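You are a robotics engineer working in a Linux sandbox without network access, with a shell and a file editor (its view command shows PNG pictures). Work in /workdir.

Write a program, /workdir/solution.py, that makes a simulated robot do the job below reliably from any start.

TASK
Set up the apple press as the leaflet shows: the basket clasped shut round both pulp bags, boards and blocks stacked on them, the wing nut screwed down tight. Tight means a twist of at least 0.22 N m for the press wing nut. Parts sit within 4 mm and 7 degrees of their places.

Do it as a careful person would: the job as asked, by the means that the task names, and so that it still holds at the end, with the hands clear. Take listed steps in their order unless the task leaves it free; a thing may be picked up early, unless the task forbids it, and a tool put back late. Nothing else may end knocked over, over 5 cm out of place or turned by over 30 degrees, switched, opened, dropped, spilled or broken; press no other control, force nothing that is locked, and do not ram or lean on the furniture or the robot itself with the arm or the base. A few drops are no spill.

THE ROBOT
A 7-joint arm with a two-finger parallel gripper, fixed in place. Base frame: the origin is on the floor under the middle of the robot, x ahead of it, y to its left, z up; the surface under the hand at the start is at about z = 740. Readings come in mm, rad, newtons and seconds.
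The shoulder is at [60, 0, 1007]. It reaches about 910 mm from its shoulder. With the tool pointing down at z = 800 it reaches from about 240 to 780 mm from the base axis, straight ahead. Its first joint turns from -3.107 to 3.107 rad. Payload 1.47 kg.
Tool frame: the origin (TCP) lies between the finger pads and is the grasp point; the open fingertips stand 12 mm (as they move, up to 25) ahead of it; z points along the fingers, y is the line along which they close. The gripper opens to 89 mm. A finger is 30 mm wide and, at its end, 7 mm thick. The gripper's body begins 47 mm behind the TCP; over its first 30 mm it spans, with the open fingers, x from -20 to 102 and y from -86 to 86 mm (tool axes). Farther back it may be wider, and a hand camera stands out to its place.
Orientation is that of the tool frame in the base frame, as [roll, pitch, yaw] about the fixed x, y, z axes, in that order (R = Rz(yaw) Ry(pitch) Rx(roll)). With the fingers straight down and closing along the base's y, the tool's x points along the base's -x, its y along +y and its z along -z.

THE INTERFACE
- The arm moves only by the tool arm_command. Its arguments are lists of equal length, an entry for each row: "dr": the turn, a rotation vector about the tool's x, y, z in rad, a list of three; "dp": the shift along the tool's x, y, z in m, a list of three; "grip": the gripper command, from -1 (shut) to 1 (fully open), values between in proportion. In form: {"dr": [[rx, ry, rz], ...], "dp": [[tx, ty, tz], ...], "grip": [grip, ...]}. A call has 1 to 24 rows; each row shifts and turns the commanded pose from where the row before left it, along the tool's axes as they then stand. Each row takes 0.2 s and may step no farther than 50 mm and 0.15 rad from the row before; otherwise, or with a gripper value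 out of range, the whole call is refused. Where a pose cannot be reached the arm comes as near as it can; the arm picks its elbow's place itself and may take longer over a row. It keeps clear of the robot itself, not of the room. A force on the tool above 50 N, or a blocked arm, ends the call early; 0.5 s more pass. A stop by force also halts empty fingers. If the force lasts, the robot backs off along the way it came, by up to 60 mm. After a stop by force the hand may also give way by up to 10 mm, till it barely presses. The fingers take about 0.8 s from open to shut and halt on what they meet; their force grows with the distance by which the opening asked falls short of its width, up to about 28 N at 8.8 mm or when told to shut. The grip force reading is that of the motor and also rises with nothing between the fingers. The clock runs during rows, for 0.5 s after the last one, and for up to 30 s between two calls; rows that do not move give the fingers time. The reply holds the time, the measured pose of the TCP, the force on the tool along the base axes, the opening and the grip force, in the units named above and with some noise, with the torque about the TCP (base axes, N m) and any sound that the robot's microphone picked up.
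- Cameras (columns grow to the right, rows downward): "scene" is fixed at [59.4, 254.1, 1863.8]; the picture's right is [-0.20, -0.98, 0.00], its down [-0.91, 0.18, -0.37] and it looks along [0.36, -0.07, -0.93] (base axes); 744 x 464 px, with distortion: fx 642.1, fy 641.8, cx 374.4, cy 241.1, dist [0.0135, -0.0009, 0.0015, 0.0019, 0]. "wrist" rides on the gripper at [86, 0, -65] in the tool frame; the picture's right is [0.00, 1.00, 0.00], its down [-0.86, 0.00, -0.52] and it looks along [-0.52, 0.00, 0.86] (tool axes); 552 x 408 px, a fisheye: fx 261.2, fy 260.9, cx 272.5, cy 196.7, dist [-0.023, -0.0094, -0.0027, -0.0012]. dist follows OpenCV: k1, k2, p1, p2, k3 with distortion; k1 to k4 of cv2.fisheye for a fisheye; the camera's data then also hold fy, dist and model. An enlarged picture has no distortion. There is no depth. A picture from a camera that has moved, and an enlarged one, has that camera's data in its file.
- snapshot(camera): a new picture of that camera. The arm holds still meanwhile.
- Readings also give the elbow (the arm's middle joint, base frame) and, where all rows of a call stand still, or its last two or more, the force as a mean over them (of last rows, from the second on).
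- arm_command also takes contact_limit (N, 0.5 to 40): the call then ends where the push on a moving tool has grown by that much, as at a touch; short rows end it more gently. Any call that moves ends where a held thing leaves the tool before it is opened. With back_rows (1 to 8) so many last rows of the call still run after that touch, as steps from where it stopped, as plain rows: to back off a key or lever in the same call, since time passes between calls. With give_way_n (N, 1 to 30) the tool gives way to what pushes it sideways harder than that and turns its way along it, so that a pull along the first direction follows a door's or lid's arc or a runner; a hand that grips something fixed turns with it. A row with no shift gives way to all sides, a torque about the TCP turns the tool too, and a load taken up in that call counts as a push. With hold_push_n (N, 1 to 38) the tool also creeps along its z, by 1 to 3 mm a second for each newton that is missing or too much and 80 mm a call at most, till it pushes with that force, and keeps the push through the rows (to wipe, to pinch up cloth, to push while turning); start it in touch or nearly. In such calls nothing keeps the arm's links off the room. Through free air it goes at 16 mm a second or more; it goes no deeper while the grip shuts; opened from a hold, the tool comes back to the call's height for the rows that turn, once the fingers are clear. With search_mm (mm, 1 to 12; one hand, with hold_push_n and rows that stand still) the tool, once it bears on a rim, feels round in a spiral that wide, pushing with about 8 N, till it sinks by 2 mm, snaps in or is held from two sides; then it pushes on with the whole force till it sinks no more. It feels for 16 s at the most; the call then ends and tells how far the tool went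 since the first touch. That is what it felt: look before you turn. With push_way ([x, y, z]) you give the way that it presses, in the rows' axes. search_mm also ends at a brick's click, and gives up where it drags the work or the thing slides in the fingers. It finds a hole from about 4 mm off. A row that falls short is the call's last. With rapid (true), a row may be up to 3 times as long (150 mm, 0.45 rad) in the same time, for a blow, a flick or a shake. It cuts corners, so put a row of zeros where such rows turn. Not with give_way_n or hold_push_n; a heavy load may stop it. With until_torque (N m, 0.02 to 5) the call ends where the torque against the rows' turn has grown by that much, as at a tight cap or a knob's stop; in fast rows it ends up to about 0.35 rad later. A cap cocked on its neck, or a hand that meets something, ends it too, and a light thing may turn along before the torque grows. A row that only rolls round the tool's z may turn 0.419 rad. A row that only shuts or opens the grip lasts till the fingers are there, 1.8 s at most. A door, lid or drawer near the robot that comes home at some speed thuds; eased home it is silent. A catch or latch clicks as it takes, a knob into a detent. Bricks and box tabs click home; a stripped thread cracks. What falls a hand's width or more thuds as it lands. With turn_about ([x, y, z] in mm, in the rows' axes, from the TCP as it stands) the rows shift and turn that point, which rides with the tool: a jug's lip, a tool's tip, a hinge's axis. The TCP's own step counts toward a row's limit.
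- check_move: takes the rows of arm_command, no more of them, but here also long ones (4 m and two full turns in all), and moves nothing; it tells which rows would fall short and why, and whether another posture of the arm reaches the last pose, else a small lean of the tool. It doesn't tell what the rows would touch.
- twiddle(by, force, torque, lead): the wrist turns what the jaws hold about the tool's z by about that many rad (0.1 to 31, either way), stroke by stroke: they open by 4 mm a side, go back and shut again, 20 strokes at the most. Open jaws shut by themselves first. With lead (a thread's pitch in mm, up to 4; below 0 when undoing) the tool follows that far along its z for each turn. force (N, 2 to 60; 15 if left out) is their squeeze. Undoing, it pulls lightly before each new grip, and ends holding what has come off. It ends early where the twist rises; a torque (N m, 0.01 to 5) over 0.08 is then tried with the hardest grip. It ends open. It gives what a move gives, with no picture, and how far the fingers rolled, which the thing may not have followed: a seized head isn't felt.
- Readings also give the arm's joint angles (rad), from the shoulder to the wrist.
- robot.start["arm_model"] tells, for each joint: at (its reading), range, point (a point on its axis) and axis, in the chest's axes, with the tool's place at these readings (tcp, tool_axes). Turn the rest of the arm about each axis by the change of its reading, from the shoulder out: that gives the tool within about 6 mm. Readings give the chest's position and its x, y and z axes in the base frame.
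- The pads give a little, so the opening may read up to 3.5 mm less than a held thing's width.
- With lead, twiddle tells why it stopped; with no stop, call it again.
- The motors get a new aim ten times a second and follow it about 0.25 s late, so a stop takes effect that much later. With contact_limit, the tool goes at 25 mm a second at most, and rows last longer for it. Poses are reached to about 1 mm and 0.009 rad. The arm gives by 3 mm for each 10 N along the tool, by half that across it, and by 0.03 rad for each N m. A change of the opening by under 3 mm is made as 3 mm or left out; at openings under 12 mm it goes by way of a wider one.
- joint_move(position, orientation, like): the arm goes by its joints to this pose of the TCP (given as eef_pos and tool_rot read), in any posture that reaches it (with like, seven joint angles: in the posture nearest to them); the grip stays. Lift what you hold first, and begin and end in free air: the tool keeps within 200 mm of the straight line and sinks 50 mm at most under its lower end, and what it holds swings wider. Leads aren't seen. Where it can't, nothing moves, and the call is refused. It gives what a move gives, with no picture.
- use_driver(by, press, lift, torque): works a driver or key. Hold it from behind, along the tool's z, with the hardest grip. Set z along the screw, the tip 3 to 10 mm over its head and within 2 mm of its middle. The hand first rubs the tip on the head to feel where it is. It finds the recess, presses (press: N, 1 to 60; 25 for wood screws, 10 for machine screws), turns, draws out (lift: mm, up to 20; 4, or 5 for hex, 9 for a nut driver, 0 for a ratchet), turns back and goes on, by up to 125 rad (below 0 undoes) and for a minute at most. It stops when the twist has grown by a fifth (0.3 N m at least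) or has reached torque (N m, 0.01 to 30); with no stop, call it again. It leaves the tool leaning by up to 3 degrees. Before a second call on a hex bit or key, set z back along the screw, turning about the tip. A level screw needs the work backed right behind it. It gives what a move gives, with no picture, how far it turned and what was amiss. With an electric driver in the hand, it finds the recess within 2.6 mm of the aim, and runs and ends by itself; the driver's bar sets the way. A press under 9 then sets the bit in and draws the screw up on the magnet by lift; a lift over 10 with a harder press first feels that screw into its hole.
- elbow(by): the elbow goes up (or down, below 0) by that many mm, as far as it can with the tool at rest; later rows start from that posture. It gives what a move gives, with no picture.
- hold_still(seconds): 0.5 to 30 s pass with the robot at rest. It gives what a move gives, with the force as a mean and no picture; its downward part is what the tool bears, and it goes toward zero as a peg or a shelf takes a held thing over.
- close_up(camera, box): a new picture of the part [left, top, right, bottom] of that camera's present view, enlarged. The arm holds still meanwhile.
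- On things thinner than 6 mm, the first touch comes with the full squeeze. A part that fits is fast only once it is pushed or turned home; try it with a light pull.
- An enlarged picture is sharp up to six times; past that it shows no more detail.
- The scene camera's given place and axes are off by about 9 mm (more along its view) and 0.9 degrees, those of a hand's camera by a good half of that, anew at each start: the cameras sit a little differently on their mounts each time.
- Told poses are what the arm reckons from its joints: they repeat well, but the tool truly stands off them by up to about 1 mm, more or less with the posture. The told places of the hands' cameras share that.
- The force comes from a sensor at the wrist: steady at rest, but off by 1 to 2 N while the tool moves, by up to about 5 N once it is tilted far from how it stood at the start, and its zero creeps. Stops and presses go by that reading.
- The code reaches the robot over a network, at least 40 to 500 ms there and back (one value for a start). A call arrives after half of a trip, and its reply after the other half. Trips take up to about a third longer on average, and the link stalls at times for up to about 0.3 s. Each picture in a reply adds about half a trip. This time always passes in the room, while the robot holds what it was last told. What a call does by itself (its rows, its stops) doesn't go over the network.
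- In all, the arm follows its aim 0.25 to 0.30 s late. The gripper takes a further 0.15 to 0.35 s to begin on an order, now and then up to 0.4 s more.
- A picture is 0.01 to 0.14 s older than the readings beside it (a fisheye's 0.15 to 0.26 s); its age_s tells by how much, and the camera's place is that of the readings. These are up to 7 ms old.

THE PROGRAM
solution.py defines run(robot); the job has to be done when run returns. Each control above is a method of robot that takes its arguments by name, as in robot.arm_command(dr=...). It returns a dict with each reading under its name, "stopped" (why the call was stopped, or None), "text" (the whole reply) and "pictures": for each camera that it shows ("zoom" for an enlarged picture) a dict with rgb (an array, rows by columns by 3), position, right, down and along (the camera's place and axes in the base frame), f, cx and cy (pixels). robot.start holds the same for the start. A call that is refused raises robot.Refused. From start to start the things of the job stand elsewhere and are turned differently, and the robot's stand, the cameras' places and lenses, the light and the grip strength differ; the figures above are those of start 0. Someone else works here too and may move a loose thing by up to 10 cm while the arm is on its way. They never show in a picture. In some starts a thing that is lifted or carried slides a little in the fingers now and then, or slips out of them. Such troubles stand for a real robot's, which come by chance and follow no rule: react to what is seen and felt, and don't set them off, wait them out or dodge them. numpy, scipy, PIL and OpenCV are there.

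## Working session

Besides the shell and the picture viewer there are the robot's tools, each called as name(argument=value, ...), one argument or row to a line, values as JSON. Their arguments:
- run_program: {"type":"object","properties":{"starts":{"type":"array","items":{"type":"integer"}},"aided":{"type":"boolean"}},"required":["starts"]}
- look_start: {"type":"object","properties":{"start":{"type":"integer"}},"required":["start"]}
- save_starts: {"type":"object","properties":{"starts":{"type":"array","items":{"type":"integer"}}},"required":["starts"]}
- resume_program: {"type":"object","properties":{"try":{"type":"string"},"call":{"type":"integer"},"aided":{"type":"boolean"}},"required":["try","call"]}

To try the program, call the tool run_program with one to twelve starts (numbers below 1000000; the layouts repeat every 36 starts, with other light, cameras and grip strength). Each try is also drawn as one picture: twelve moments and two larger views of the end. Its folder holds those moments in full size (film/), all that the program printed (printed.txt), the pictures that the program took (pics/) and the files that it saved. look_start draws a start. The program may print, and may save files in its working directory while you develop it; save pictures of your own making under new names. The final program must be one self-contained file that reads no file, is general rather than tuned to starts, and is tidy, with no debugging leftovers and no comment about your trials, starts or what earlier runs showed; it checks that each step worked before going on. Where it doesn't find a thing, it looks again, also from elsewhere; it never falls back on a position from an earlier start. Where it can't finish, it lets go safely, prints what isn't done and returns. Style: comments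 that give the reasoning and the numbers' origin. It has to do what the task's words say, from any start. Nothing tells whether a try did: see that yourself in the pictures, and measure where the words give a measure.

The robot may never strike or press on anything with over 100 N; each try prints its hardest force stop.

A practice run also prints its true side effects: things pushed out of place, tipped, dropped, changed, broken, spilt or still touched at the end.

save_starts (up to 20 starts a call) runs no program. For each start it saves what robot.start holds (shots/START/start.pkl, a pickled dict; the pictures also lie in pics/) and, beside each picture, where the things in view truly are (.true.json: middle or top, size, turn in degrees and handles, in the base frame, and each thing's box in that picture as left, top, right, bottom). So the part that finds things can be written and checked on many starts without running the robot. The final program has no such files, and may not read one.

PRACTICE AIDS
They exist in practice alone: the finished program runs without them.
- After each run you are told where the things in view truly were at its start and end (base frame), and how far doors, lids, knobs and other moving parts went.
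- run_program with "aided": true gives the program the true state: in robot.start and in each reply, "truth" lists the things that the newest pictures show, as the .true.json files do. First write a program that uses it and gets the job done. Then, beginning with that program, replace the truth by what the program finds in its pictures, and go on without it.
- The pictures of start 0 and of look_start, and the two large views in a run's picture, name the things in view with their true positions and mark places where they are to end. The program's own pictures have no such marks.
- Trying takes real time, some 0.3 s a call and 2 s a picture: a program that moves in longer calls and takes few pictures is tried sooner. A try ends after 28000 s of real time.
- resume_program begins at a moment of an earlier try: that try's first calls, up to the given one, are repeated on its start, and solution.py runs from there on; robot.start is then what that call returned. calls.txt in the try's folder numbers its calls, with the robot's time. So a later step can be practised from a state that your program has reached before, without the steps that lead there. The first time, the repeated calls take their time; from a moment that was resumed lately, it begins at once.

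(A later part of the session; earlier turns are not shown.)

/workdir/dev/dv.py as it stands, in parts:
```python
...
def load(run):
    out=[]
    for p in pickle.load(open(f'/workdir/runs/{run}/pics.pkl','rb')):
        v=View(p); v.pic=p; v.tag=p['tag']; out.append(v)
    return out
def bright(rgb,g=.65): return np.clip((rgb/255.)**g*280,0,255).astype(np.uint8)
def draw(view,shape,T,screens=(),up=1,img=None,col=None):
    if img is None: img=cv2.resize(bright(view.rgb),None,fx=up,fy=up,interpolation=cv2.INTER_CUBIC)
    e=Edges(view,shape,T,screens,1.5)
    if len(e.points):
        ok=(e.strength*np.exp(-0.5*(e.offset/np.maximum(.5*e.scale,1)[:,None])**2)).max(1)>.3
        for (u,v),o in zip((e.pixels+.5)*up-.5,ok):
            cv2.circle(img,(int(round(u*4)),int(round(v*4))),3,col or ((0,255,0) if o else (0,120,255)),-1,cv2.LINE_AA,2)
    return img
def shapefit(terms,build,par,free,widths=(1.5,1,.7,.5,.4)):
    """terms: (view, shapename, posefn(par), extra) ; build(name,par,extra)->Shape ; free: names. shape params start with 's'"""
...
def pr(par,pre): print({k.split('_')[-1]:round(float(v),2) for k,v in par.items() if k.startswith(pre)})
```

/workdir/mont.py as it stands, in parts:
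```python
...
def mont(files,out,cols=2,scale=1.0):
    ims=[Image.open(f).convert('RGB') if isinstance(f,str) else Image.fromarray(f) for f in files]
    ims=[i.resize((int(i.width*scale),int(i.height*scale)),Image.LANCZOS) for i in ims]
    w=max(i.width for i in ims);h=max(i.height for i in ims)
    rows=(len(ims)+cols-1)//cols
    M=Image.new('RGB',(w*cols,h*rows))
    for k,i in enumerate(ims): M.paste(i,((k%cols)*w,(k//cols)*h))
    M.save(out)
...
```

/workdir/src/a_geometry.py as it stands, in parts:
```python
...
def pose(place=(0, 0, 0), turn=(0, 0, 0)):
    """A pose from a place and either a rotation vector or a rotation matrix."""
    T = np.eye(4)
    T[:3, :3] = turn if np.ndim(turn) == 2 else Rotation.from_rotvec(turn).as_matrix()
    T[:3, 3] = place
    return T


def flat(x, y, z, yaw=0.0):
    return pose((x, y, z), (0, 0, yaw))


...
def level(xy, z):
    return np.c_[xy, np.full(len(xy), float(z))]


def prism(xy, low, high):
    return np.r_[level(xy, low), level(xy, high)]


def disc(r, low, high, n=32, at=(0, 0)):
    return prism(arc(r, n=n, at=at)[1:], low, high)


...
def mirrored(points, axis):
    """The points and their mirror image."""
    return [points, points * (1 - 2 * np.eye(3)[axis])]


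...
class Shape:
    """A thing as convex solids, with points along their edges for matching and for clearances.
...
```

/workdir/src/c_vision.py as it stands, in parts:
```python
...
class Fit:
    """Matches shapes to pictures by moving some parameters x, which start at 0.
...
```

```bash
cd /workdir; cat src/c_vision.py; cat dev/dv.py; cat dev/m9.py; cat dev/lib0.py; cat solution.py
```

```text
from a_geometry import *  # build: drop


# ---------------------------------------------------------------- pictures and model fitting

class View:
    """A picture of the hand camera with its lens and the camera pose that the robot told."""

    def __init__(self, picture):
        self.rgb = picture["rgb"]
        axes = np.array([picture["right"], picture["down"], picture["along"]]).T
        self.told = pose(picture["position"], Rotation.from_matrix(axes).as_matrix())
        self.f, self.fy = picture["f"], picture.get("fy", picture["f"])
        self.centre = np.array([picture["cx"], picture["cy"]])
        self.fisheye = picture["dist"] if picture.get("model") == "fisheye" else None
        # Logarithms make edges equally strong in light and shade; the offset tames grain in the dark.
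        log = np.log(cv2.GaussianBlur(self.rgb.astype(np.float32), (0, 0), 0.8) + 12)
        self.tones = np.dstack([log.mean(2), 2 * (log[..., 0] - log[..., 1]), 2 * (log[..., 2] - log[..., 1])])

    def pixels(self, points):
        """Where points, given in the camera's frame, show in the picture."""
        if self.fisheye is None:
            scale = 1 / np.maximum(points[:, 2], 1e-3)
        else:
            r = np.maximum(np.hypot(points[:, 0], points[:, 1]), 1e-9)
            angle = np.arctan2(r, points[:, 2])
            bent = np.minimum(angle, 1.3) ** 2
            scale = angle * (1 + bent * np.polyval(self.fisheye[::-1], bent)) / r
        return points[:, :2] * scale[:, None] * (self.f, self.fy) + self.centre

    def holds(self, pixels, margin=4):
        height, width = self.rgb.shape[:2]
        inside = ((pixels > margin) & (pixels < np.array([width, height]) - 1 - margin)).all(1)
        # The fisheye's image circle ends a little over 1 rad off its axis.
        return inside if self.fisheye is None else inside & (norm(pixels - self.centre, axis=1) < self.f)


class Edges:
    """A shape's visible edge points in one view, and the picture's edge strength across each of them.

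    T is the shape's pose in the camera's frame; screens are (shape, pose) pairs that may hide it;
    reach is how far to each side of an edge the picture is read, in mm.
    """

    def __init__(self, view, shape, T, screens, reach):
        seen, outline = shape.visible(inv(T)[:3, 3])
        at = apply(T, shape.points[seen])
        self.view, self.expected = view, shape.weight[seen].sum()
        pixels = view.pixels(at)
        along = view.pixels(apply(T, shape.points[seen] + 0.1 * shape.along[seen])) - pixels
        scale = view.f / norm(at, axis=1)
        stretch = norm(along, axis=1) / (0.1 * scale)
        keep = view.holds(pixels) & (stretch > 0.2)
        for screen, U in screens:
            keep[keep] = ~screen.hides(inv(U)[:3, 3], apply(inv(U), at[keep]))
        seen, outline, self.pixels, self.scale = seen[keep], outline[keep], pixels[keep], scale[keep]
        self.points, self.weight = shape.points[seen], shape.weight[seen] * np.minimum(stretch[keep], 1)
        if not len(seen):
            return
        along = along[keep] / norm(along[keep], axis=1)[:, None]
        across = np.c_[-along[:, 1], along[:, 0]]
        outward = view.pixels(apply(T, self.points + 0.1 * (shape.side1 + shape.side2)[seen])) - self.pixels
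        self.across = across * np.where((outward * across).sum(1) < 0, -1, 1)[:, None]
        self.span = int(np.ceil(max(3, reach * np.median(self.scale))))
        offsets = np.arange(-self.span - 2, self.span + 3)
        profile = 0
        for aside in (-2, 0, 2):
            spots = (self.pixels + aside * along)[:, None] + offsets[None, :, None] * self.across[:, None]
            profile = profile + cv2.remap(view.tones, spots.astype(np.float32), None, cv2.INTER_LINEAR,
                                          borderMode=cv2.BORDER_REPLICATE) / 3
        drop = (profile[:, :-2] - profile[:, 2:]) / 2
        size = norm(drop, axis=2) + 1e-6
        # An outline counts less where the colour changes the wrong way round for its material.
        tone = shape.tone[seen] * outline[:, None]
        agree = (drop * tone[:, None]).sum(2) / size
        trust = np.where(tone.any(1)[:, None], np.clip(0.5 + agree, 0.1, 1), 0.8)[:, 1:-1]
        before, size, after = size[:, :-2], size[:, 1:-1], size[:, 2:]
        # Saturating at about twice the grain keeps one strong edge from outweighing many faint ones.
        self.strength = ((size >= before) & (size > after)) * trust * size ** 2 / (size ** 2 + 0.03 ** 2)
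        self.size = size
        self.offset = offsets[2:-2] + np.clip(0.5 * (before - after) / np.minimum(before - 2 * size + after, -1e-9), -0.5, 0.5)

    def shifts(self, T):
        """How many pixels outward each point lies with the shape at T instead."""
        return ((self.view.pixels(apply(T, self.points)) - self.pixels) * self.across).sum(1)

    def nearest(self, width):
        """Offset in pixels and strength of the best edge within about width mm of each point."""
        width = np.maximum(width * self.scale, 1.0)[:, None]
        pull = self.strength * self.size ** 0.25 * np.exp(-0.5 * (self.offset / width) ** 2)
        best = np.arange(len(pull)), pull.argmax(1)
        return self.offset[best], self.strength[best]

    def support(self):
        """The weight of the points that lie on an edge of the picture, to half a millimetre or a pixel."""
        width = np.maximum(0.5 * self.scale, 1.0)[:, None]
        return self.weight @ (self.strength * np.exp(-0.5 * (self.offset / width) ** 2)).max(1)


class Fit:
    """Matches shapes to pictures by moving some parameters x, which start at 0.

    Each term is (view, shape, place, screens): place(x) is the shape's pose in that camera's frame.
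    spread tells how far each parameter may be off; reach how far that may move an edge, in mm.
    A random search over the edge strengths picks the right edges, then least squares settles on them.
    """

    def __init__(self, terms, spread, reach):
        self.terms, self.spread = terms, np.asarray(spread, float)
        self.x = np.zeros(len(spread))
        self.support, self.count, self.shown = 0.0, 0.0, 0.0
        self.error = self.spread.copy()
        for share in (1.0, 0.4) if reach > 3 else (1.0,):
            self._search(reach * share, share)
        for width in (0.9, 0.6, 0.5):
            self._settle(width)
        found = [edges for edges, _ in self._read(1.5)]
        if found:
            self.count = sum(edges.weight.sum() for edges in found)
            self.support = sum(edges.support() for edges in found) / self.count
            self.shown = self.count / sum(edges.expected for edges in found)

    def _read(self, reach):
        """Each term's edges and how they move, in pixels per spread of each parameter."""
        read = []
        for view, shape, place, screens in self.terms:
            edges = Edges(view, shape, place(self.x), screens, reach)
            if len(edges.points):
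                slopes = [edges.shifts(place(self.x + 0.01 * step)) * 100 for step in np.diag(self.spread)]
                read.append((edges, np.array(slopes).T))
        return read

    def _search(self, reach, share):
        read = self._read(reach)
        if not read:
            return
        total = sum(edges.weight.sum() for edges, _ in read)
        chance = np.random.default_rng(0)
        size = len(self.x)
        best = np.zeros((1, size))
        for narrowing in (1, 0.6, 0.35, 0.2, 0.1):
            tries = np.r_[best, best[chance.integers(len(best), size=700)]
                          + share * narrowing * chance.normal(size=(700, size))]
            score = -0.004 * ((tries + self.x / self.spread) ** 2).sum(1)
            for edges, slopes in read:
                blur = max(0.8, 0.2 * reach * narrowing * np.median(edges.scale))
                steps = np.arange(-edges.span, edges.span + 1)
                bell = np.exp(-0.5 * ((steps[:, None] - steps) / blur) ** 2).astype(np.float32)
                gain = np.pad(np.minimum(edges.strength.astype(np.float32) @ bell, 1), ((0, 0), (1, 1)))
                column = np.clip(np.rint(tries @ slopes.T).astype(int) + edges.span + 1, 0, 2 * edges.span + 2)
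                score += gain[np.arange(len(gain)), column] @ edges.weight / total
            best = tries[np.argsort(-score)[:20]]
        self.x = self.x + best[0] * self.spread

    def _settle(self, width):
        slopes, misses, weights, widths = [], [], [], []
        for edges, slope in self._read(3 * width):
            offset, strength = edges.nearest(width)
            slopes.append(slope / edges.scale[:, None])
            misses.append(offset / edges.scale)
            weights.append(edges.weight * strength)
            widths.append(np.maximum(width, 1 / edges.scale))
        if not slopes:
            return
        slopes, misses, weights, widths = map(np.concatenate, (slopes, misses, weights, widths))
        step = np.zeros(len(self.x))
        for _ in range(5):
            # Neighbouring points err alike, so each counts as a measurement good to only 0.7 mm.
            weight = weights / (1 + ((misses - slopes @ step) / widths) ** 2) ** 2 / 0.7 ** 2
            normal = slopes.T @ (slopes * weight[:, None]) + np.eye(len(step))
            step = np.linalg.solve(normal, slopes.T @ (weight * misses) - self.x / self.spread)
        self.x = self.x + step * self.spread
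        self.error = np.sqrt(np.diag(inv(normal))) * self.spread
import sys; sys.path[:0]=['/workdir/src','/workdir/dev','/workdir']
import pickle, numpy as np, cv2, time
np.set_printoptions(suppress=True,linewidth=200,precision=2)
from c_vision import *
from mont import mont
def load(run):
    out=[]
    for p in pickle.load(open(f'/workdir/runs/{run}/pics.pkl','rb')):
        v=View(p); v.pic=p; v.tag=p['tag']; out.append(v)
    return out
def bright(rgb,g=.65): return np.clip((rgb/255.)**g*280,0,255).astype(np.uint8)
def draw(view,shape,T,screens=(),up=1,img=None,col=None):
    if img is None: img=cv2.resize(bright(view.rgb),None,fx=up,fy=up,interpolation=cv2.INTER_CUBIC)
    e=Edges(view,shape,T,screens,1.5)
    if len(e.points):
        ok=(e.strength*np.exp(-0.5*(e.offset/np.maximum(.5*e.scale,1)[:,None])**2)).max(1)>.3
        for (u,v),o in zip((e.pixels+.5)*up-.5,ok):
            cv2.circle(img,(int(round(u*4)),int(round(v*4))),3,col or ((0,255,0) if o else (0,120,255)),-1,cv2.LINE_AA,2)
    return img
def shapefit(terms,build,par,free,widths=(1.5,1,.7,.5,.4)):
    """terms: (view, shapename, posefn(par), extra) ; build(name,par,extra)->Shape ; free: names. shape params start with 's'"""
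    from scipy.spatial import cKDTree
    par=dict(par)
    for width in widths:
        cache={}; Js=[];rs=[];ws=[]
        for v,name,pf,extra in terms:
            key=(name,extra)
            if key not in cache:
                m=build(name,par,extra); D={}
                for k in free:
                    if k.startswith('s'+name+'_'):
                        m2=build(name,{**par,k:par[k]+.01},extra)
                        F=lambda m:np.c_[m.points,10*np.abs(m.along),10*m.owner]
                        j=cKDTree(F(m2)).query(F(m))[1]; d=m2.points[j]-m.points; d-=(d*m2.along[j]).sum(1)[:,None]*m2.along[j]; d[norm(d,axis=1)>.06]=0; D[k]=d
                cache[key]=m,D,cKDTree(m.points)
            m,D,tree=cache[key]; T=pf(par); e=Edges(v,m,T,(),3*width)
            if not len(e.points): continue
            i=tree.query(e.points)[1]; off,q=e.nearest(width); J=np.zeros((len(off),len(free)))
            for c,k in enumerate(free):
                if k in D: J[:,c]=((v.pixels(apply(T,e.points+D[k][i]))-e.pixels)*e.across).sum(1)*100
                elif k[0]!='s':
                    T2=pf({**par,k:par[k]+.01})
                    if not np.array_equal(T2,T): J[:,c]=e.shifts(T2)*100
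            Js.append(J/e.scale[:,None]); rs.append(off/e.scale); ws.append(e.weight*q)
        J,r,w=map(np.concatenate,(Js,rs,ws)); d=np.zeros(len(free))
        for it in range(6):
            rr=r-J@d; W=w/(1+(rr/width)**2)**2; d=np.linalg.solve(J.T@(J*W[:,None])+.5*np.eye(len(d)),J.T@(W*r))
        for c,k in enumerate(free): par[k]+=d[c]
    print('median miss',np.median(np.abs(rr[w>.3])).round(3))
    return par
def pr(par,pre): print({k.split('_')[-1]:round(float(v),2) for k,v in par.items() if k.startswith(pre)})
from dv import *
Ms=[]
for s in range(24):
    d=pickle.load(open(f'../shots/{s}/start.pkl','rb')); v=View(d['pictures']['wrist'])
    M=inv(pose(d['eef_pos'],Rotation.from_euler('xyz',d['tool_rot']).as_matrix()))@v.told; Ms.append(np.r_[M[:3,3],M[:3,2]*1000,M[:3,0]*1000])
print(np.mean(Ms,0),np.std(Ms,0))
def panm(p):
    g=lambda k:p['span_'+k]
    S=[(np.r_[disc(g('sr'),42,g('ch'),24),level(arc(g('tr'),n=24)[1:],215)],PLAIN)]+[(k,DARK) for k in mirrored(box(g('k0'),g('k1'),-g('kw'),g('kw'),42,g('kz')),0)]
    return Shape(S,[level(arc(g('ri'),n=96),g('rim'))],[(np.r_[level(arc(g('rb'),n=96)[1:],g('zb')),level(arc(91,n=96)[1:],g('rim'))],RED)])
par={'span_'+k:v for k,v in dict(sr=6.1,ch=213.5,tr=4.7,k0=50.7,k1=73.3,kw=1.45,kz=48,ri=88,rim=57,rb=90,zb=40).items()}
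PAN=panm(par); terms=[]
def mount(x): return pose(x[:3],np.array(x[3:6])*.005)
for s in (1,3,5,8,11,13,16,18):
    V=[v for v in load(f'008_start{s}') if v.tag=='pan']; t=[t for t in pickle.load(open(f'../runs/008_start{s}/truth.pkl','rb')) if t['name']=='press pan'][0]
    y=np.radians(t['yaw']); P=np.array(t['centre'])+9*np.array([-np.sin(y),np.cos(y),0])
    t0=time.time()
    T=[(v,PAN,lambda x,v=v:inv(v.told@mount(x))@flat(P[0]+x[6],P[1]+x[7],740+x[8],y+rad(x[9])),()) for v in V]
    f=Fit(T,[4,4,6,2,2,2,2,2,2,1],14)
    print(s,f.x,round(f.support,2),round(time.time()-t0,1))
    ks=[f'c{s}_{i}' for i in range(10)]; par.update(zip(ks,f.x))
    terms+=[(v,'pan',lambda p,v=v,ks=ks,P=P,y=y:inv(v.told@mount([p[k] for k in ks]))@flat(P[0]+p[ks[6]],P[1]+p[ks[7]],740+p[ks[8]],y+rad(p[ks[9]])),None) for v in V]
par=shapefit(terms,lambda n,p,e:panm(p),par,list(par))
pr(par,'span')
for s in (1,3,5,8,11,13,16,18): pr(par,f'c{s}_')
pickle.dump(par,open('../tmp/par.pkl','wb'))
import numpy as np, cv2, pickle
from scipy.spatial.transform import Rotation as Rot
def rot(v): return Rot.from_rotvec(v).as_matrix()
def Rz(a): return rot([0,0,a])
def down(yaw, tilt=0.0):
    """tool pointing down, its x axis along yaw; tilt about tool y"""
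    return Rz(yaw) @ np.diag([1.,-1,-1]) @ rot([0,tilt,0])
CAM_P=np.array([86.,0,-65])
class Arm:
    def __init__(s,robot):
        s.robot=robot; s.r=robot.start; s.grip=1.0; s.log=open('log.txt','w'); s.pics=[]
    def say(s,*a): print(*a,file=s.log,flush=True)
    @property
    def p(s): return np.array(s.r['eef_pos'])
    @property
    def R(s): return Rot.from_euler('xyz',s.r['tool_rot']).as_matrix()
    def rows(s,p,R,step=40.,turn=0.14):
        p0,R0=s.p,s.R
        w=Rot.from_matrix(R0.T@R).as_rotvec()
        n=max(1,int(np.ceil(np.linalg.norm(p-p0)/step)),int(np.ceil(np.linalg.norm(w)/turn)))
        dp=[((R0@rot(w*i/n)).T@(p-p0)/n/1000).tolist() for i in range(n)]
        return [(w/n).tolist()]*n,dp
    def go(s,p,R=None,step=40.,turn=0.14,settle=1,**kw):
        R=s.R if R is None else R
        dr,dp=s.rows(np.array(p,float),R,step,turn)
        dr=dr+[[0,0,0]]*settle; dp=dp+[[0,0,0]]*settle
        for i in range(0,len(dr),24):
            s.r=s.robot.arm_command(dr=dr[i:i+24],dp=dp[i:i+24],grip=[s.grip]*len(dr[i:i+24]),**kw)
            if s.r['stopped']: break
        s.say('go',np.round(p,1),'->',s.r['eef_pos'],s.r['tool_rot'],'F',s.r['ft_force'],'T',s.r['ft_torque'],'gap',s.r['finger_gap'],'q',s.r['joint angles'],s.r['stopped'] or '',{k:v for k,v in s.r.items() if k not in KNOWN})
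        return s.r['stopped']
    def fine(s,p,R=None,**kw):
        R=s.R if R is None else R
        s.go(p,R,**kw); s.go(p,R)
    def jaws(s,mm):
        s.grip=-1.0 if mm is None else float(np.clip(mm/44.4-1,-1,1))
        s.r=s.robot.arm_command(dr=[[0,0,0]]*2,dp=[[0,0,0]]*2,grip=[s.grip]*2)
        s.say('jaws',mm,s.r['finger_gap'],s.r['grip_force'],s.r['eef_pos'],'F',s.r['ft_force'],'T',s.r['ft_torque'],{k:v for k,v in s.r.items() if k not in KNOWN})
        return s.r['finger_gap']
    def zoom(s,box,cam='wrist',tag=''):
        r=s.robot.close_up(camera=cam,box=[int(round(b)) for b in box])
        pic=r['pictures']['zoom']; pic['tcp']=s.p; pic['R']=s.R; pic['tag']=tag; pic['cam']=cam; pic['gap']=s.r['finger_gap']; pic['truth']=r.get('truth')
        s.pics.append(pic); return pic
    def snap(s,cam='wrist',tag=''):
        r=s.robot.snapshot(camera=cam)
        pic=r['pictures'][cam]; pic['tcp']=s.p; pic['R']=s.R; pic['tag']=tag; pic['cam']=cam; pic['gap']=s.r['finger_gap']; pic['truth']=r.get('truth')
        s.pics.append(pic); return pic
    def cam(s):
        w=dict(s.robot.start['pictures']['wrist'])
        R0=Rot.from_euler('xyz',s.robot.start['tool_rot']).as_matrix(); p0=np.array(s.robot.start['eef_pos'])
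        for k in('right','down','along'): w[k]=s.R@R0.T@np.array(w[k])
        w['position']=s.p+s.R@R0.T@(np.array(w['position'])-p0)
        return w
    def zoom_at(s,P,rad,cam='wrist',tag=''):
        c=s.cam() if cam=='wrist' else s.robot.start['pictures']['scene']
        uv=project(c,np.array([P],float))[0]; h=c['f']*rad/np.linalg.norm(P-np.array(c['position']))
        H,W=c['rgb'].shape[:2]
        return s.zoom([max(0,uv[0]-h),max(0,uv[1]-h),min(W,uv[0]+h),min(H,uv[1]+h)],cam,tag)
    def save(s): pickle.dump(s.pics,open('pics.pkl','wb'))
KNOWN={'stopped','time','eef_pos','tool_rot','ft_force','ft_torque','finger_gap','grip_force','joint angles','elbow','chest position','chest axes','text','pictures','truth','mean force',"joints allow a turn about the tool's z of"}
def project(c,P):
    A=np.array([c['right'],c['down'],c['along']]); X=(P-np.array(c['position']))@A.T
    if c.get('model')=='fisheye':
        r=np.hypot(X[:,0],X[:,1]); th=np.arctan2(r,X[:,2]); k=c['dist']
        d=th*(1+k[0]*th**2+k[1]*th**4+k[2]*th**6+k[3]*th**8)/np.maximum(r,1e-9)
    else: d=1/X[:,2]
    return np.c_[c['f']*X[:,0]*d+c['cx'],c.get('fy',c['f'])*X[:,1]*d+c['cy']]
def aim(P,yaw,dist,tilt=0.0):
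    """tool pose whose camera axis goes through P from dist away"""
    R=down(yaw,tilt); al=R@np.array([-0.5168,0,0.8562])
    return np.array(P,float)-al*dist-R@CAM_P,R
import sys; sys.path.insert(0,'/workdir/dev')
from lib0 import *
def jm(a,p,R):
    az=np.arctan2(p[1],p[0]-60); yaw=np.arctan2(R[1,0],R[0,0]); q7=(az-yaw+np.pi)%(2*np.pi)-np.pi
    try: a.r=a.robot.joint_move(position=list(map(float,p)),orientation=Rot.from_matrix(R).as_euler('xyz').tolist(),like=[az,0,0,1.7,0,1.4,q7])
    except a.robot.Refused as e: a.say('refused',e); return
    a.say('jm',np.round(p),q7,a.r['eef_pos'],a.r['joint angles'],a.r['time'])
    a.r=a.robot.hold_still(seconds=0.5)
def run(robot):
    a=Arm(robot)
    pan=[t for t in robot.start['truth'] if t['name']=='press pan'][0]; y=np.radians(pan['yaw'])
    P=np.array(pan['centre'])+9*np.array([-np.sin(y),np.cos(y),0]); P[2]=800
    a.go([a.p[0],a.p[1],1110])
    for az in np.radians([-25,10,45,75]):
        jm(a,np.array([60+480*np.cos(az),480*np.sin(az),1110]),down(az,0.5)); a.snap(tag='s')
    az=np.arctan2(P[1],P[0]-60); u=np.array([np.cos(az),np.sin(az),0])
    for yaw,t in((-2.2,0),(-0.7,0),(0.8,0),(2.3,0)):
        jm(a,np.array([P[0],P[1],1050])-20*u,down(az+yaw,t)); a.zoom_at(P+[0,0,20],135,tag='pan')
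    for g in(88.9,44,16):
        a.jaws(g); a.zoom([140,200,410,400],tag='f')
    a.jaws(88.9)
    for yaw,t in((1.57,0.6),(-1.57,0.6)):
        p,R=aim(P,az+yaw,330,t); jm(a,p-30*u,R); a.zoom_at(P+[0,0,20],135,tag='pan')
    pickle.dump(robot.start['truth'],open('truth.pkl','wb'))
    a.save()
```

View /workdir/start0/pics/000_scene.png

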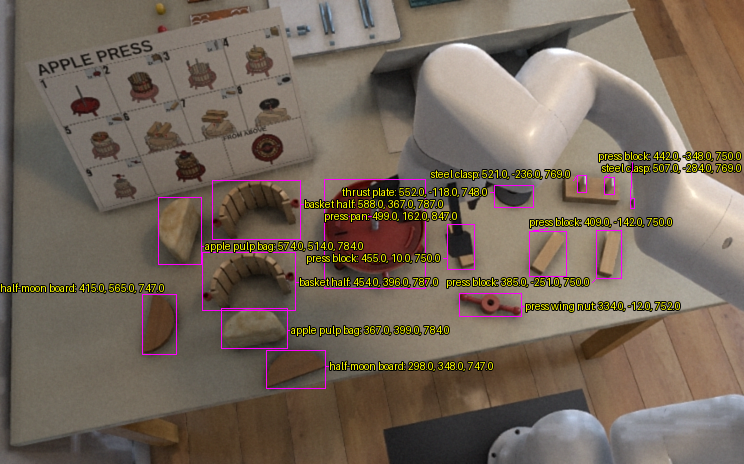

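View /workdir/start0/pics/000_wrist.png

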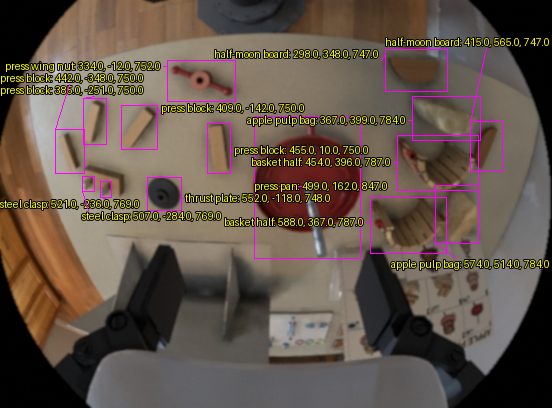

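```bash
cd /workdir; ls tmp | head -80; python -c "
import pickle
d=pickle.load(open('shots/0/start.pkl','rb'))
print(d.keys()); print(d['arm_model'])
t=pickle.load(open('runs/008_start1/truth.pkl','rb'))
for x in t: print(x)
"
```

```text
a.png
b.png
c.png
he.pkl
par.pkl
x1.pkl
x2.pkl
dict_keys(['stopped', 'text', 'time', 'eef_pos', 'tool_rot', 'ft_force', 'ft_torque', 'finger_gap', 'grip_force', 'joint angles', 'elbow', 'chest position', 'chest axes', 'pictures', 'arm_model'])
{'at': [1.46852, -0.70895, -0.78505, 2.0539, -0.48014, 1.62769, -2.34991], 'range': [[-3.05433, 3.05433], [-2.02458, 2.05949], [-3.05433, 3.05433], [-0.05236, 3.15905], [-3.05433, 3.05433], [-1.65806, 3.10669], [-3.05433, 3.05433]], 'point': [[60.0, 0.0, 0.0], [60.0, 0.0, 0.0], [40.5, -189.8, 222.4], [80.3, -165.5, 246.6], [343.5, 49.8, 334.2], [343.5, 49.8, 334.2], [396.9, 103.6, 237.1]], 'axis': [[0.0, 0.0, 1.0], [-0.9948, 0.1022, 0.0], [-0.0665, -0.6477, 0.759], [-0.6489, 0.606, 0.4602], [0.7022, 0.7099, 0.0553], [-0.7109, 0.7033, -0.0012], [-0.0003, -0.002, -1.0]], 'slides': [False, False, False, False, False, False, False], 'tcp': [396.9, 103.3, 87.3], 'tool_axes': [[-1.0, 0.001, 0.0003], [0.001, 1.0, -0.002], [-0.0003, -0.002, -1.0]]}
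{'name': 'press pan', 'centre': [389.0, 531.0, 847.0], 'size': [182.0, 212.0, 215.0], 'yaw': -45.0, 'tilt': 0, 'foot_top_z': [740.0, 955.0]}
{'name': 'basket half', 'centre': [189.0, 625.0, 787.0], 'size': [157.0, 62.0, 94.0], 'yaw': -29.0, 'tilt': 0, 'foot_top_z': [740.0, 834.0]}
{'name': 'steel clasp', 'centre': [615.0, 281.0, 769.0], 'size': [5.0, 20.0, 50.0], 'yaw': -27.0, 'tilt': 3, 'foot_top_z': [744.0, 794.0]}
{'name': 'apple pulp bag', 'centre': [173.0, 824.0, 784.0], 'size': [100.0, 44.0, 88.0], 'yaw': 51.0, 'tilt': 0, 'foot_top_z': [740.0, 828.0]}
{'name': 'half-moon board', 'centre': [257.0, 368.0, 747.0], 'size': [105.0, 46.0, 14.0], 'yaw': -38.0, 'tilt': 0, 'foot_top_z': [740.0, 754.0]}
{'name': 'basket half', 'centre': [248.0, 716.0, 787.0], 'size': [157.0, 62.0, 94.0], 'yaw': -40.0, 'tilt': 0, 'foot_top_z': [740.0, 834.0]}
{'name': 'steel clasp', 'centre': [660.0, 258.0, 769.0], 'size': [5.0, 20.0, 50.0], 'yaw': -27.0, 'tilt': 3, 'foot_top_z': [744.0, 794.0]}
{'name': 'apple pulp bag', 'centre': [31.0, 661.0, 784.0], 'size': [100.0, 44.0, 88.0], 'yaw': 58.0, 'tilt': 0, 'foot_top_z': [740.0, 828.0]}
{'name': 'half-moon board', 'centre': [85.0, 540.0, 747.0], 'size': [105.0, 46.0, 14.0], 'yaw': 154.0, 'tilt': 0, 'foot_top_z': [740.0, 754.0]}
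{'name': 'press block', 'centre': [591.0, 168.0, 750.0], 'size': [84.0, 24.0, 20.0], 'yaw': -126.0, 'tilt': 0, 'foot_top_z': [740.0, 760.0]}
{'name': 'press block', 'centre': [546.0, 327.0, 750.0], 'size': [84.0, 24.0, 20.0], 'yaw': -117.0, 'tilt': 0, 'foot_top_z': [740.0, 760.0]}
{'name': 'press block', 'centre': [339.0, 391.0, 750.0], 'size': [84.0, 24.0, 20.0], 'yaw': -45.0, 'tilt': 0, 'foot_top_z': [740.0, 760.0]}
{'name': 'press block', 'centre': [731.0, 154.0, 750.0], 'size': [84.0, 24.0, 20.0], 'yaw': 122.0, 'tilt': 0, 'foot_top_z': [740.0, 760.0]}
{'name': 'thrust plate', 'centre': [538.0, 441.0, 748.0], 'size': [74.0, 74.0, 16.0], 'yaw': 121.0, 'tilt': 0, 'foot_top_z': [740.0, 756.0]}
{'name': 'press wing nut', 'centre': [412.0, 245.0, 752.0], 'size': [112.0, 30.0, 24.0], 'yaw': 99.0, 'tilt': 0, 'foot_top_z': [740.0, 764.0]}
```

```bash
cd /workdir/dev; python -c "
from dv import *
V=load('005_start0')
print([(i,v.tag,v.fisheye is not None) for i,v in enumerate(V)])
mont([bright(v.rgb) for v in V if v.fisheye is None and v.tag in('nut','holder')],'../tmp/a.png',4,.75)
"; cat ../mont.py
```

```text
[(0, 'pan', False), (1, 'pan', True), (2, 'pan', False), (3, 'pan', True), (4, 'pan', False), (5, 'pan', True), (6, 'pan', False), (7, 'pan', True), (8, 'pan', False), (9, 'pan', True), (10, 'spindle', False), (11, 'spindle', True), (12, 'spindle', False), (13, 'spindle', True), (14, 'spindle', False), (15, 'spindle', True), (16, 'basket', False), (17, 'basket', True), (18, 'basket', False), (19, 'basket', True), (20, 'basket', False), (21, 'basket', True), (22, 'basket', False), (23, 'basket', True), (24, 'basket', False), (25, 'basket', True), (26, 'bag', False), (27, 'bag', True), (28, 'bag', False), (29, 'bag', True), (30, 'bag', False), (31, 'bag', True), (32, 'bag',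 False), (33, 'bag', True), (34, 'bag', False), (35, 'bag', True), (36, 'board', False), (37, 'board', True), (38, 'board', False), (39, 'board', True), (40, 'board', False), (41, 'board', True), (42, 'board', False), (43, 'board', True), (44, 'board', False), (45, 'board', True), (46, 'block', False), (47, 'block', True), (48, 'block', False), (49, 'block', True), (50, 'block', False), (51, 'block', True), (52, 'block', False), (53, 'block', True), (54, 'block', False), (55, 'block', True), (56, 'plate', False), (57, 'plate', True), (58, 'plate', False), (59, 'plate', True), (60, 'plate', False), (61, 'plate', True), (62, 'plate', False), (63, 'plate', True), (64, 'plate', False), (65, 'plate', True), (66, 'holder', False), (67, 'holder', True), (68, 'holder', False), (69, 'holder', True), (70, 'holder', False), (71, 'holder', True), (72, 'holder', False), (73, 'holder', True), (74, 'holder', False), (75, 'holder', True), (76, 'nut', False), (77, 'nut', True), (78, 'nut', False), (79, 'nut', True), (80, 'nut', False), (81, 'nut', True), (82, 'nut', False), (83, 'nut', True), (84, 'nut', False), (85, 'nut', True)]
import sys
from PIL import Image
def mont(files,out,cols=2,scale=1.0):
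    ims=[Image.open(f).convert('RGB') if isinstance(f,str) else Image.fromarray(f) for f in files]
    ims=[i.resize((int(i.width*scale),int(i.height*scale)),Image.LANCZOS) for i in ims]
    w=max(i.width for i in ims);h=max(i.height for i in ims)
    rows=(len(ims)+cols-1)//cols
    M=Image.new('RGB',(w*cols,h*rows))
    for k,i in enumerate(ims): M.paste(i,((k%cols)*w,(k//cols)*h))
    M.save(out)
if __name__=='__main__':
    mont(sys.argv[4:],sys.argv[1],int(sys.argv[2]),float(sys.argv[3]))
```

View /workdir/tmp/a.png

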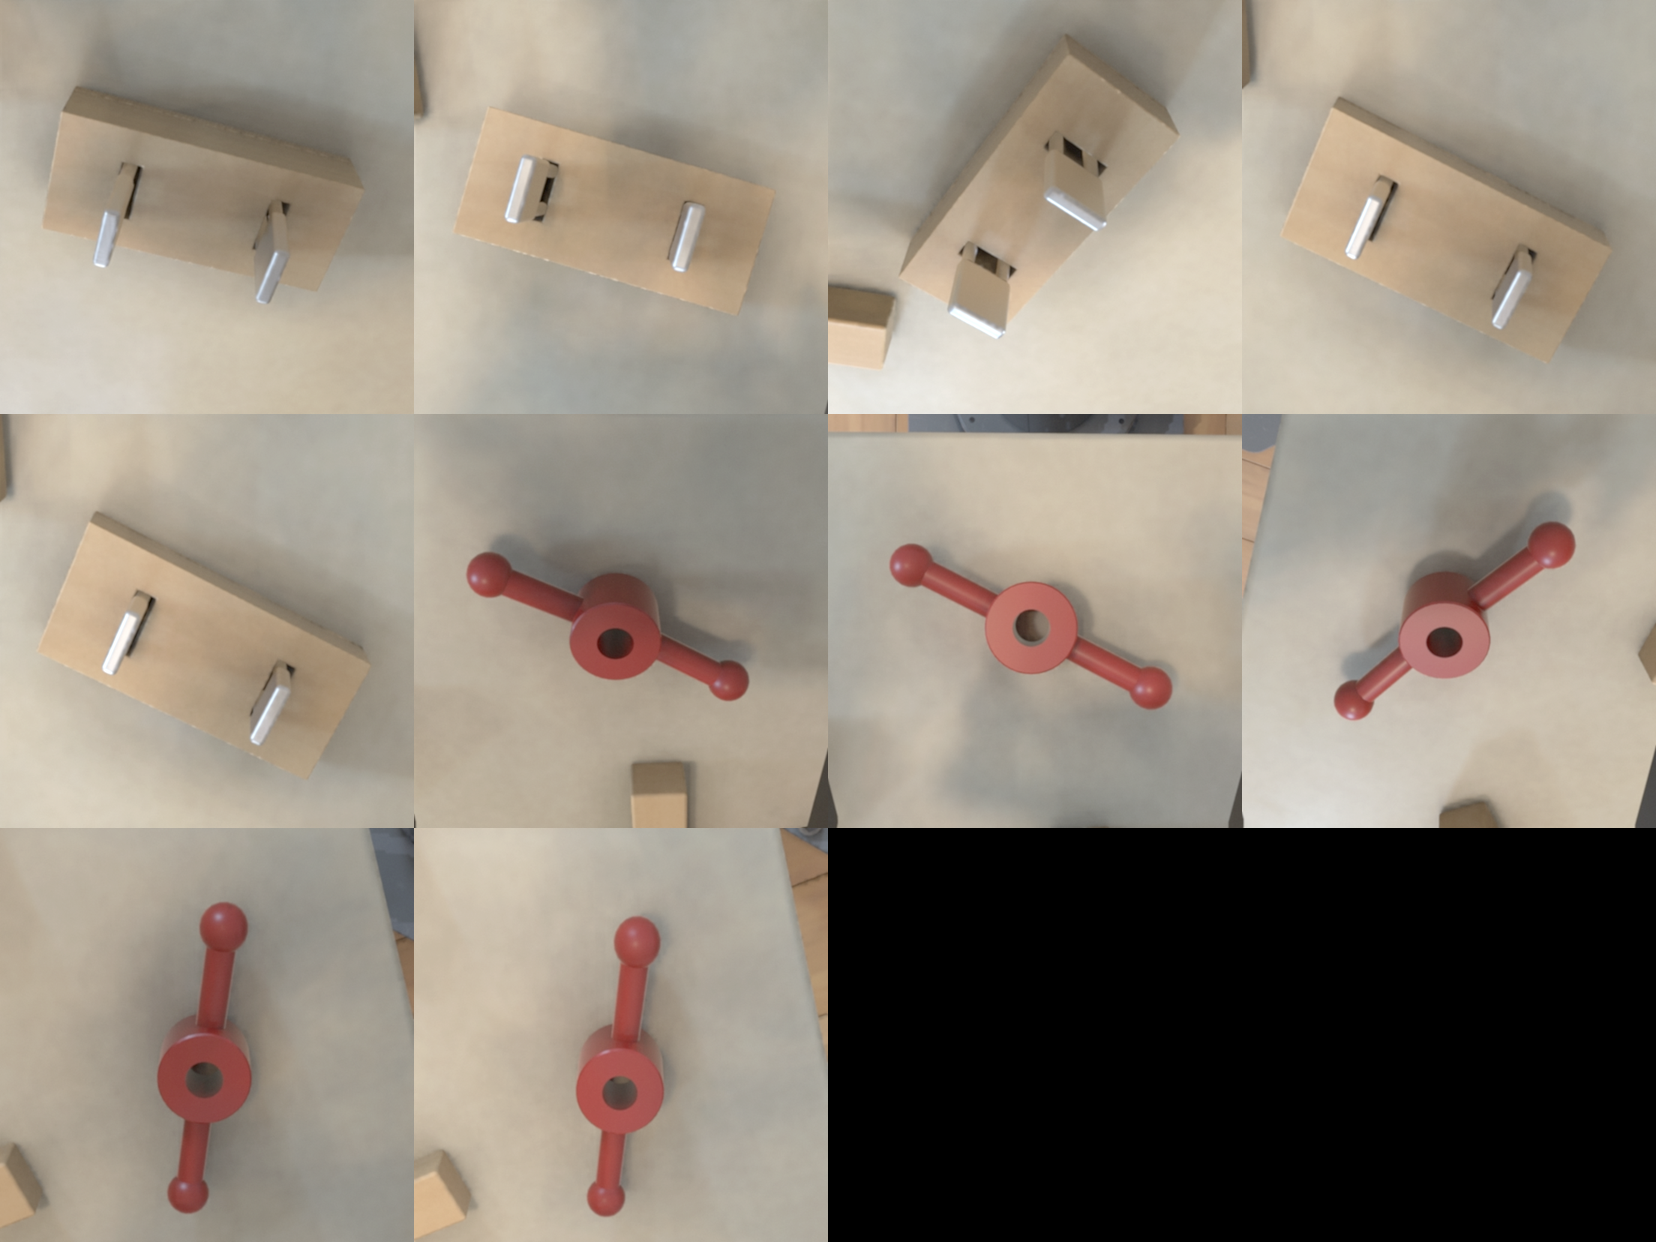

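```bash
cd /workdir/dev; cat > m10.py <<'E'
from dv import *
V=load('005_start0')
he=pose((2.7,1,-10.9),np.array([3,-2.1,-.4])*.005)
def ball(r,at,n=16):
    return np.concatenate([level(arc(r*np.cos(a),n=n)[1:],r*np.sin(a)) for a in rad(np.linspace(-80,80,9))])[:,[2,0,1]]+at
def build(n,p,e):
    g=lambda k:p['s'+n+'_'+k]
    if n=='nut':
        arm=disc(g('ar'),14.5,46,16)[:,[2,0,1]]+(0,0,g('az'))
        return Shape([(disc(g('hr'),0,g('h'),40),RED)]+[(c,RED) for c in mirrored(arm,0)+mirrored(ball(g('br'),(g('bx'),0,g('bz'))),0)],[level(arc(g('ri'),n=32),g('h'))],step=1.5)
    if n=='holder':
        return Shape([(box(-g('l'),g('l'),-g('w'),g('w'),0,g('h')),WARM)])
par={'snut_'+k:v for k,v in dict(ar=4.5,az=15,hr=15,h=24,br=7,bx=49,bz=15,ri=5.5).items()}
t=[t for t in V[0].pic['truth'] or [] ]
tr=[t for v in V for t in (v.pic['truth'] or []) if t['name']=='press wing nut'][0]; print(tr)
W=[v for v in V if v.tag=='nut' and v.fisheye is None]
NUT=build('nut',par,None); terms=[]
for i,v in enumerate(W):
    T0=flat(*tr['centre'][:2],739,rad(tr['yaw']))
    f=Fit([(v,NUT,lambda x:inv(v.told@he)@T0@flat(x[0],x[1],0,rad(x[2])),())],[3,3,2],8); print(f.x,f.support)
    ks=[f'p{i}_{k}' for k in range(3)]; par.update(zip(ks,f.x))
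    terms.append((v,'nut',lambda p,v=v,ks=ks:inv(v.told@he)@T0@flat(p[ks[0]],p[ks[1]],0,rad(p[ks[2]])),None))
par=shapefit(terms,build,par,list(par),widths=(2,1.5,1,.7,.5,.4)); pr(par,'snut')
mont([draw(v,build('nut',par,None),pf(par)) for v,_,pf,_ in terms[:3]],'../tmp/a.png',3)
E
python m10.py; python -c "
from dv import *
V=load('008_start1')+load('008_start3')
mont([bright(v.rgb,.5) for v in V if v.tag=='f'],'../tmp/b.png',3)"
```

```text
{'name': 'press wing nut', 'centre': [334.0, -12.0, 752.0], 'size': [112.0, 30.0, 24.0], 'yaw': 63.0, 'tilt': 0, 'foot_top_z': [740.0, 764.0]}
[-0.57 -0.14 -0.22] 0.6263973329937729
[ 0.32 -0.67 -0.15] 0.5776896433393516
[-0.72 -0.01 -0.28] 0.601323859843221
[-1.46 -0.7  -0.21] 0.5592198656895004
[-0.04 -0.59 -0.24] 0.5462365294315266
median miss 0.088
{'ar': 4.52, 'az': 13.78, 'hr': 15.97, 'h': 23.05, 'br': 7.61, 'bx': 48.19, 'bz': 14.85, 'ri': 6.26}
```

View /workdir/tmp/b.png

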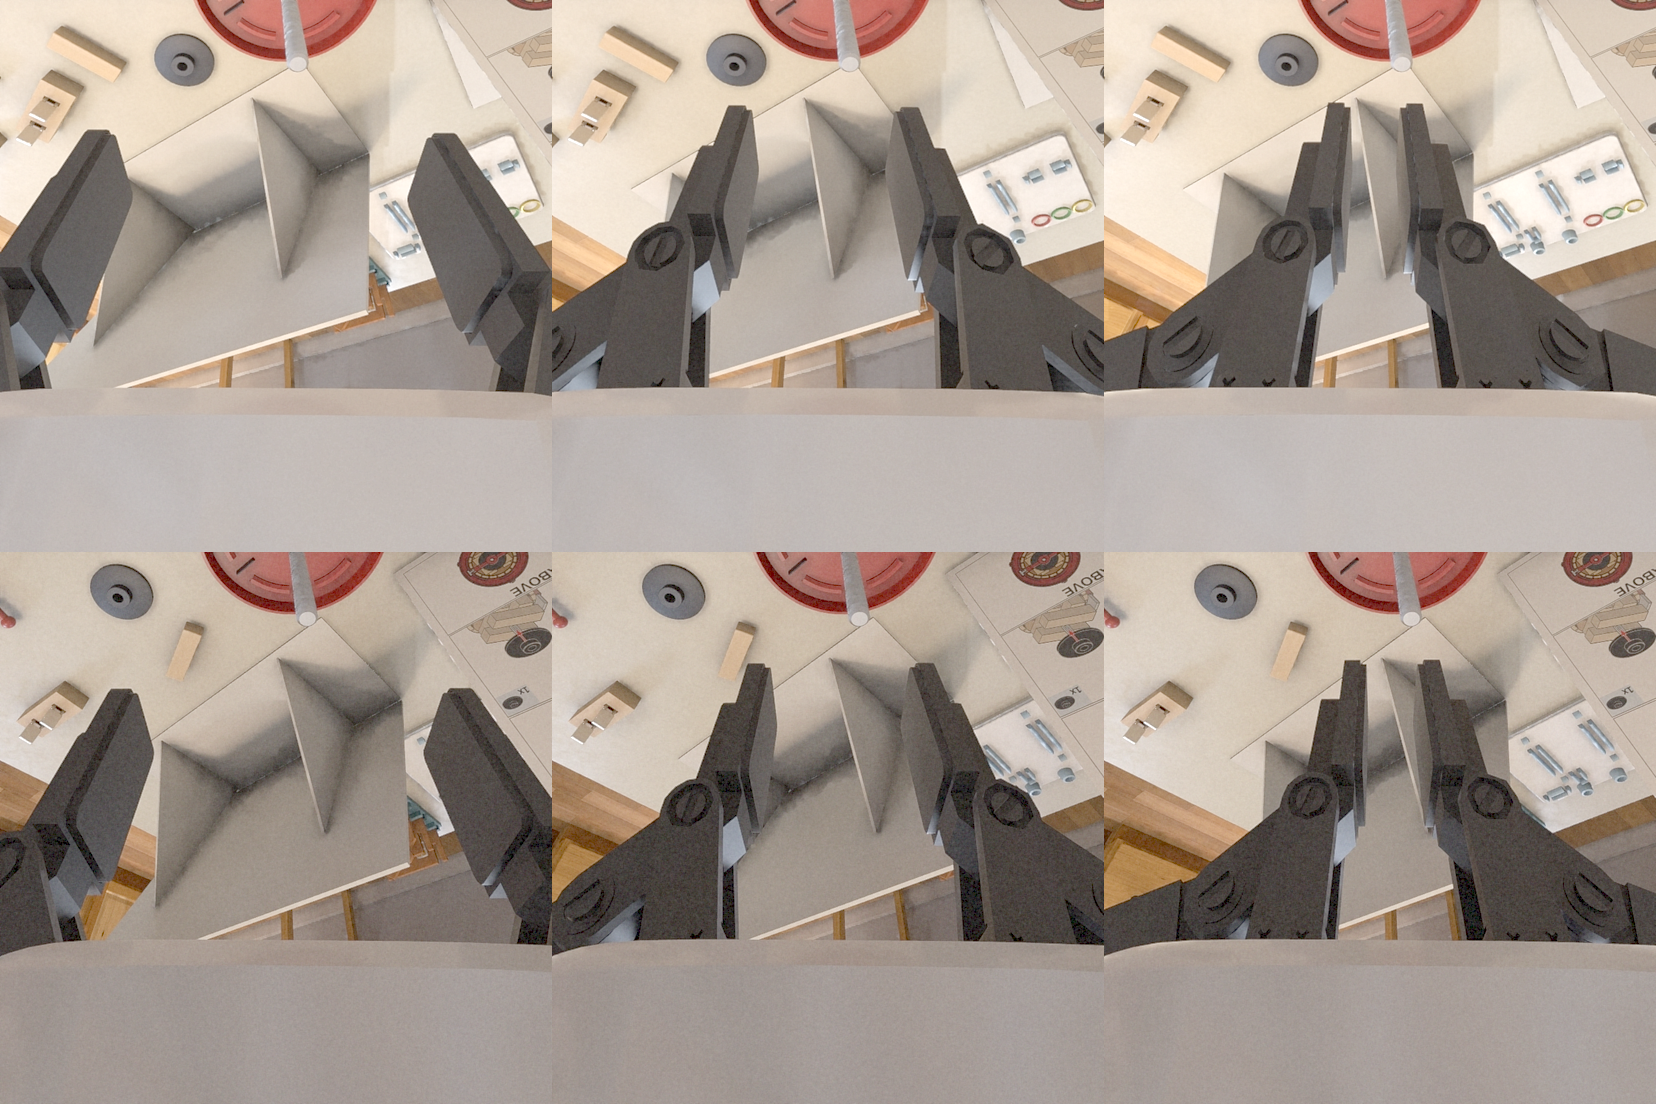

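```bash
cd /workdir/dev; cat > m11.py <<'E'
from dv import *
par0=pickle.load(open('../tmp/par.pkl','rb'))
CAM=pose((86.3,0,-65),np.array([[0,1,0],[-0.8558,0,-0.5172],[-0.5172,0,0.8558]]).T/np.array([1,1,1]))
CAM[:3,:3]=Rotation.from_matrix(CAM[:3,:3]).as_matrix()
def mount(x): return pose(x[:3],np.array(x[3:6])*.005)
def tip(gap): return np.sqrt(55**2-(gap/2-9)**2)-29.9
def slab(w,r,z0,z1,y0,y1,r0=0):
    xz=np.r_[arc(r,0,90,3,(w-r,z1-r)),arc(r,90,180,3,(r-w,z1-r)),[[-w,z0],[w,z0]]]
    return prism(xz,y0,y1)[:,[0,2,1]]
def build(n,p,e):
    g=lambda k:p['sf_'+k]
    S=[slab(g('pw'),g('pr'),g('p0'),g('p1'),g('y0'),g('y1')),slab(g('w'),g('r'),g('z0'),g('z1'),g('y1'),g('y2')),box(-g('rw'),g('rw'),g('y2'),g('y3'),-45,g('rz'))]
    m=np.array([1,e,1])
    return Shape([(s*m,DARK) for s in S],fillers=[box(-16,16,4,30,-70,-33)*m],step=1.2)
par={'sf_'+k:v for k,v in dict(pw=15,pr=3,p0=-37,p1=-1,y0=0,y1=2,w=16,r=4,z0=-38,z1=0,y2=7,y3=13,rw=10,rz=-14).items()}
terms=[]; S=(1,3,5,8,11,13,16,18); free=list(par)
for s in S:
    ks=[f'c{s}_{i}' for i in range(6)]; par.update({k:par0[k] for k in ks})
    for v in load(f'008_start{s}'):
        if v.tag=='f':
            gap=v.pic['gap']
            for e in(1,-1): terms.append((v,'f',lambda p,ks=ks,gap=gap,e=e:inv(CAM@mount([p[k] for k in ks]))@pose((0,e*gap/2,tip(gap))),e))
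def show(fn,idx):
    ims=[]
    for i in idx:
        im=None
        for v,_,pf,e in terms[2*i:2*i+2]: im=draw(v,build('f',par,e),pf(par),img=im,up=2)
        ims.append(im[150:750])
    mont(ims,fn,2,.8)
# per start refit with fingers only
F={e:build('f',par,e) for e in(1,-1)}
for j,s in enumerate(S):
    ks=[f'c{s}_{i}' for i in range(6)]; x0=np.array([par[k] for k in ks])
    f=Fit([(v,F[e],lambda x,pf=pf:pf({**par,**dict(zip(ks,x0+x))}),()) for v,_,pf,e in terms[6*j:6*j+6]],[1,1,1,.3,.3,.3],3)
    print(s,x0,f.x,round(f.support,2),[t[0].pic['gap'] for t in terms[6*j:6*j+6:2]])
    par.update(zip(ks,x0+f.x))
par=shapefit(terms,build,par,free+[f'c{s}_{i}' for s in S for i in range(3)],widths=(1,.7,.5,.4,.3)); pr(par,'sf')
for s in S: print(s,np.array([par[f'c{s}_{i}']-par0[f'c{s}_{i}'] for i in range(3)]))
show('../tmp/a.png',[0,1,2,4])
E
python m11.py
```

```text
1 [-0.81  3.38  3.98  0.07  0.51 -1.52] [-0.31 -0.54  1.3   0.05  0.13 -0.13] 0.62 [88.7, 44.4, 15.7]
3 [-4.46  2.23  0.81 -0.47 -2.9   0.7 ] [ 0.06 -1.42  2.12  0.07  0.09  0.1 ] 0.62 [88.9, 44.1, 16.0]
5 [ 2.14 -0.49 -4.02 -0.55  0.03  0.16] [ 0.06 -0.08  1.06  0.12  0.16 -0.15] 0.56 [88.9, 43.9, 15.8]
8 [-4.92  2.61 -4.79 -0.52 -1.03 -0.05] [ 0.11  0.2   0.74  0.04  0.06 -0.15] 0.63 [88.8, 44.0, 16.0]
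11 [-1.46  1.   -8.6   0.48 -0.71 -1.69] [-0.23 -0.26  1.55  0.06  0.1   0.02] 0.61 [88.9, 43.9, 15.8]
13 [1.97 2.05 6.86 0.76 0.29 1.35] [-0.48 -0.62  0.52  0.05  0.16  0.16] 0.63 [88.8, 44.4, 15.6]
16 [-2.5   4.91  5.61 -1.11  1.81  0.57] [ 0.   -0.78  1.45  0.05  0.06 -0.01] 0.62 [88.8, 44.0, 16.0]
18 [1.86 5.72 6.98 2.39 1.15 0.32] [ 0.02 -0.82  1.34  0.05  0.04  0.06] 0.61 [88.9, 44.0, 16.1]
median miss 0.103
{'pw': 14.99, 'pr': 4.35, 'p0': -38.23, 'p1': -1.15, 'y0': -0.03, 'y1': 2.03, 'w': 15.09, 'r': 3.63, 'z0': -38.26, 'z1': 0.22, 'y2': 6.89, 'y3': 13.92, 'rw': 6.86, 'rz': -11.01}
1 [-0.3   0.14  1.48]
3 [ 0.02 -0.84  2.35]
5 [0.04 0.25 0.79]
8 [0.1  0.78 0.89]
11 [-0.25  0.3   1.55]
13 [-0.49 -0.04  0.92]
16 [-0.03 -0.06  1.63]
18 [ 0.03 -0.16  1.47]
```

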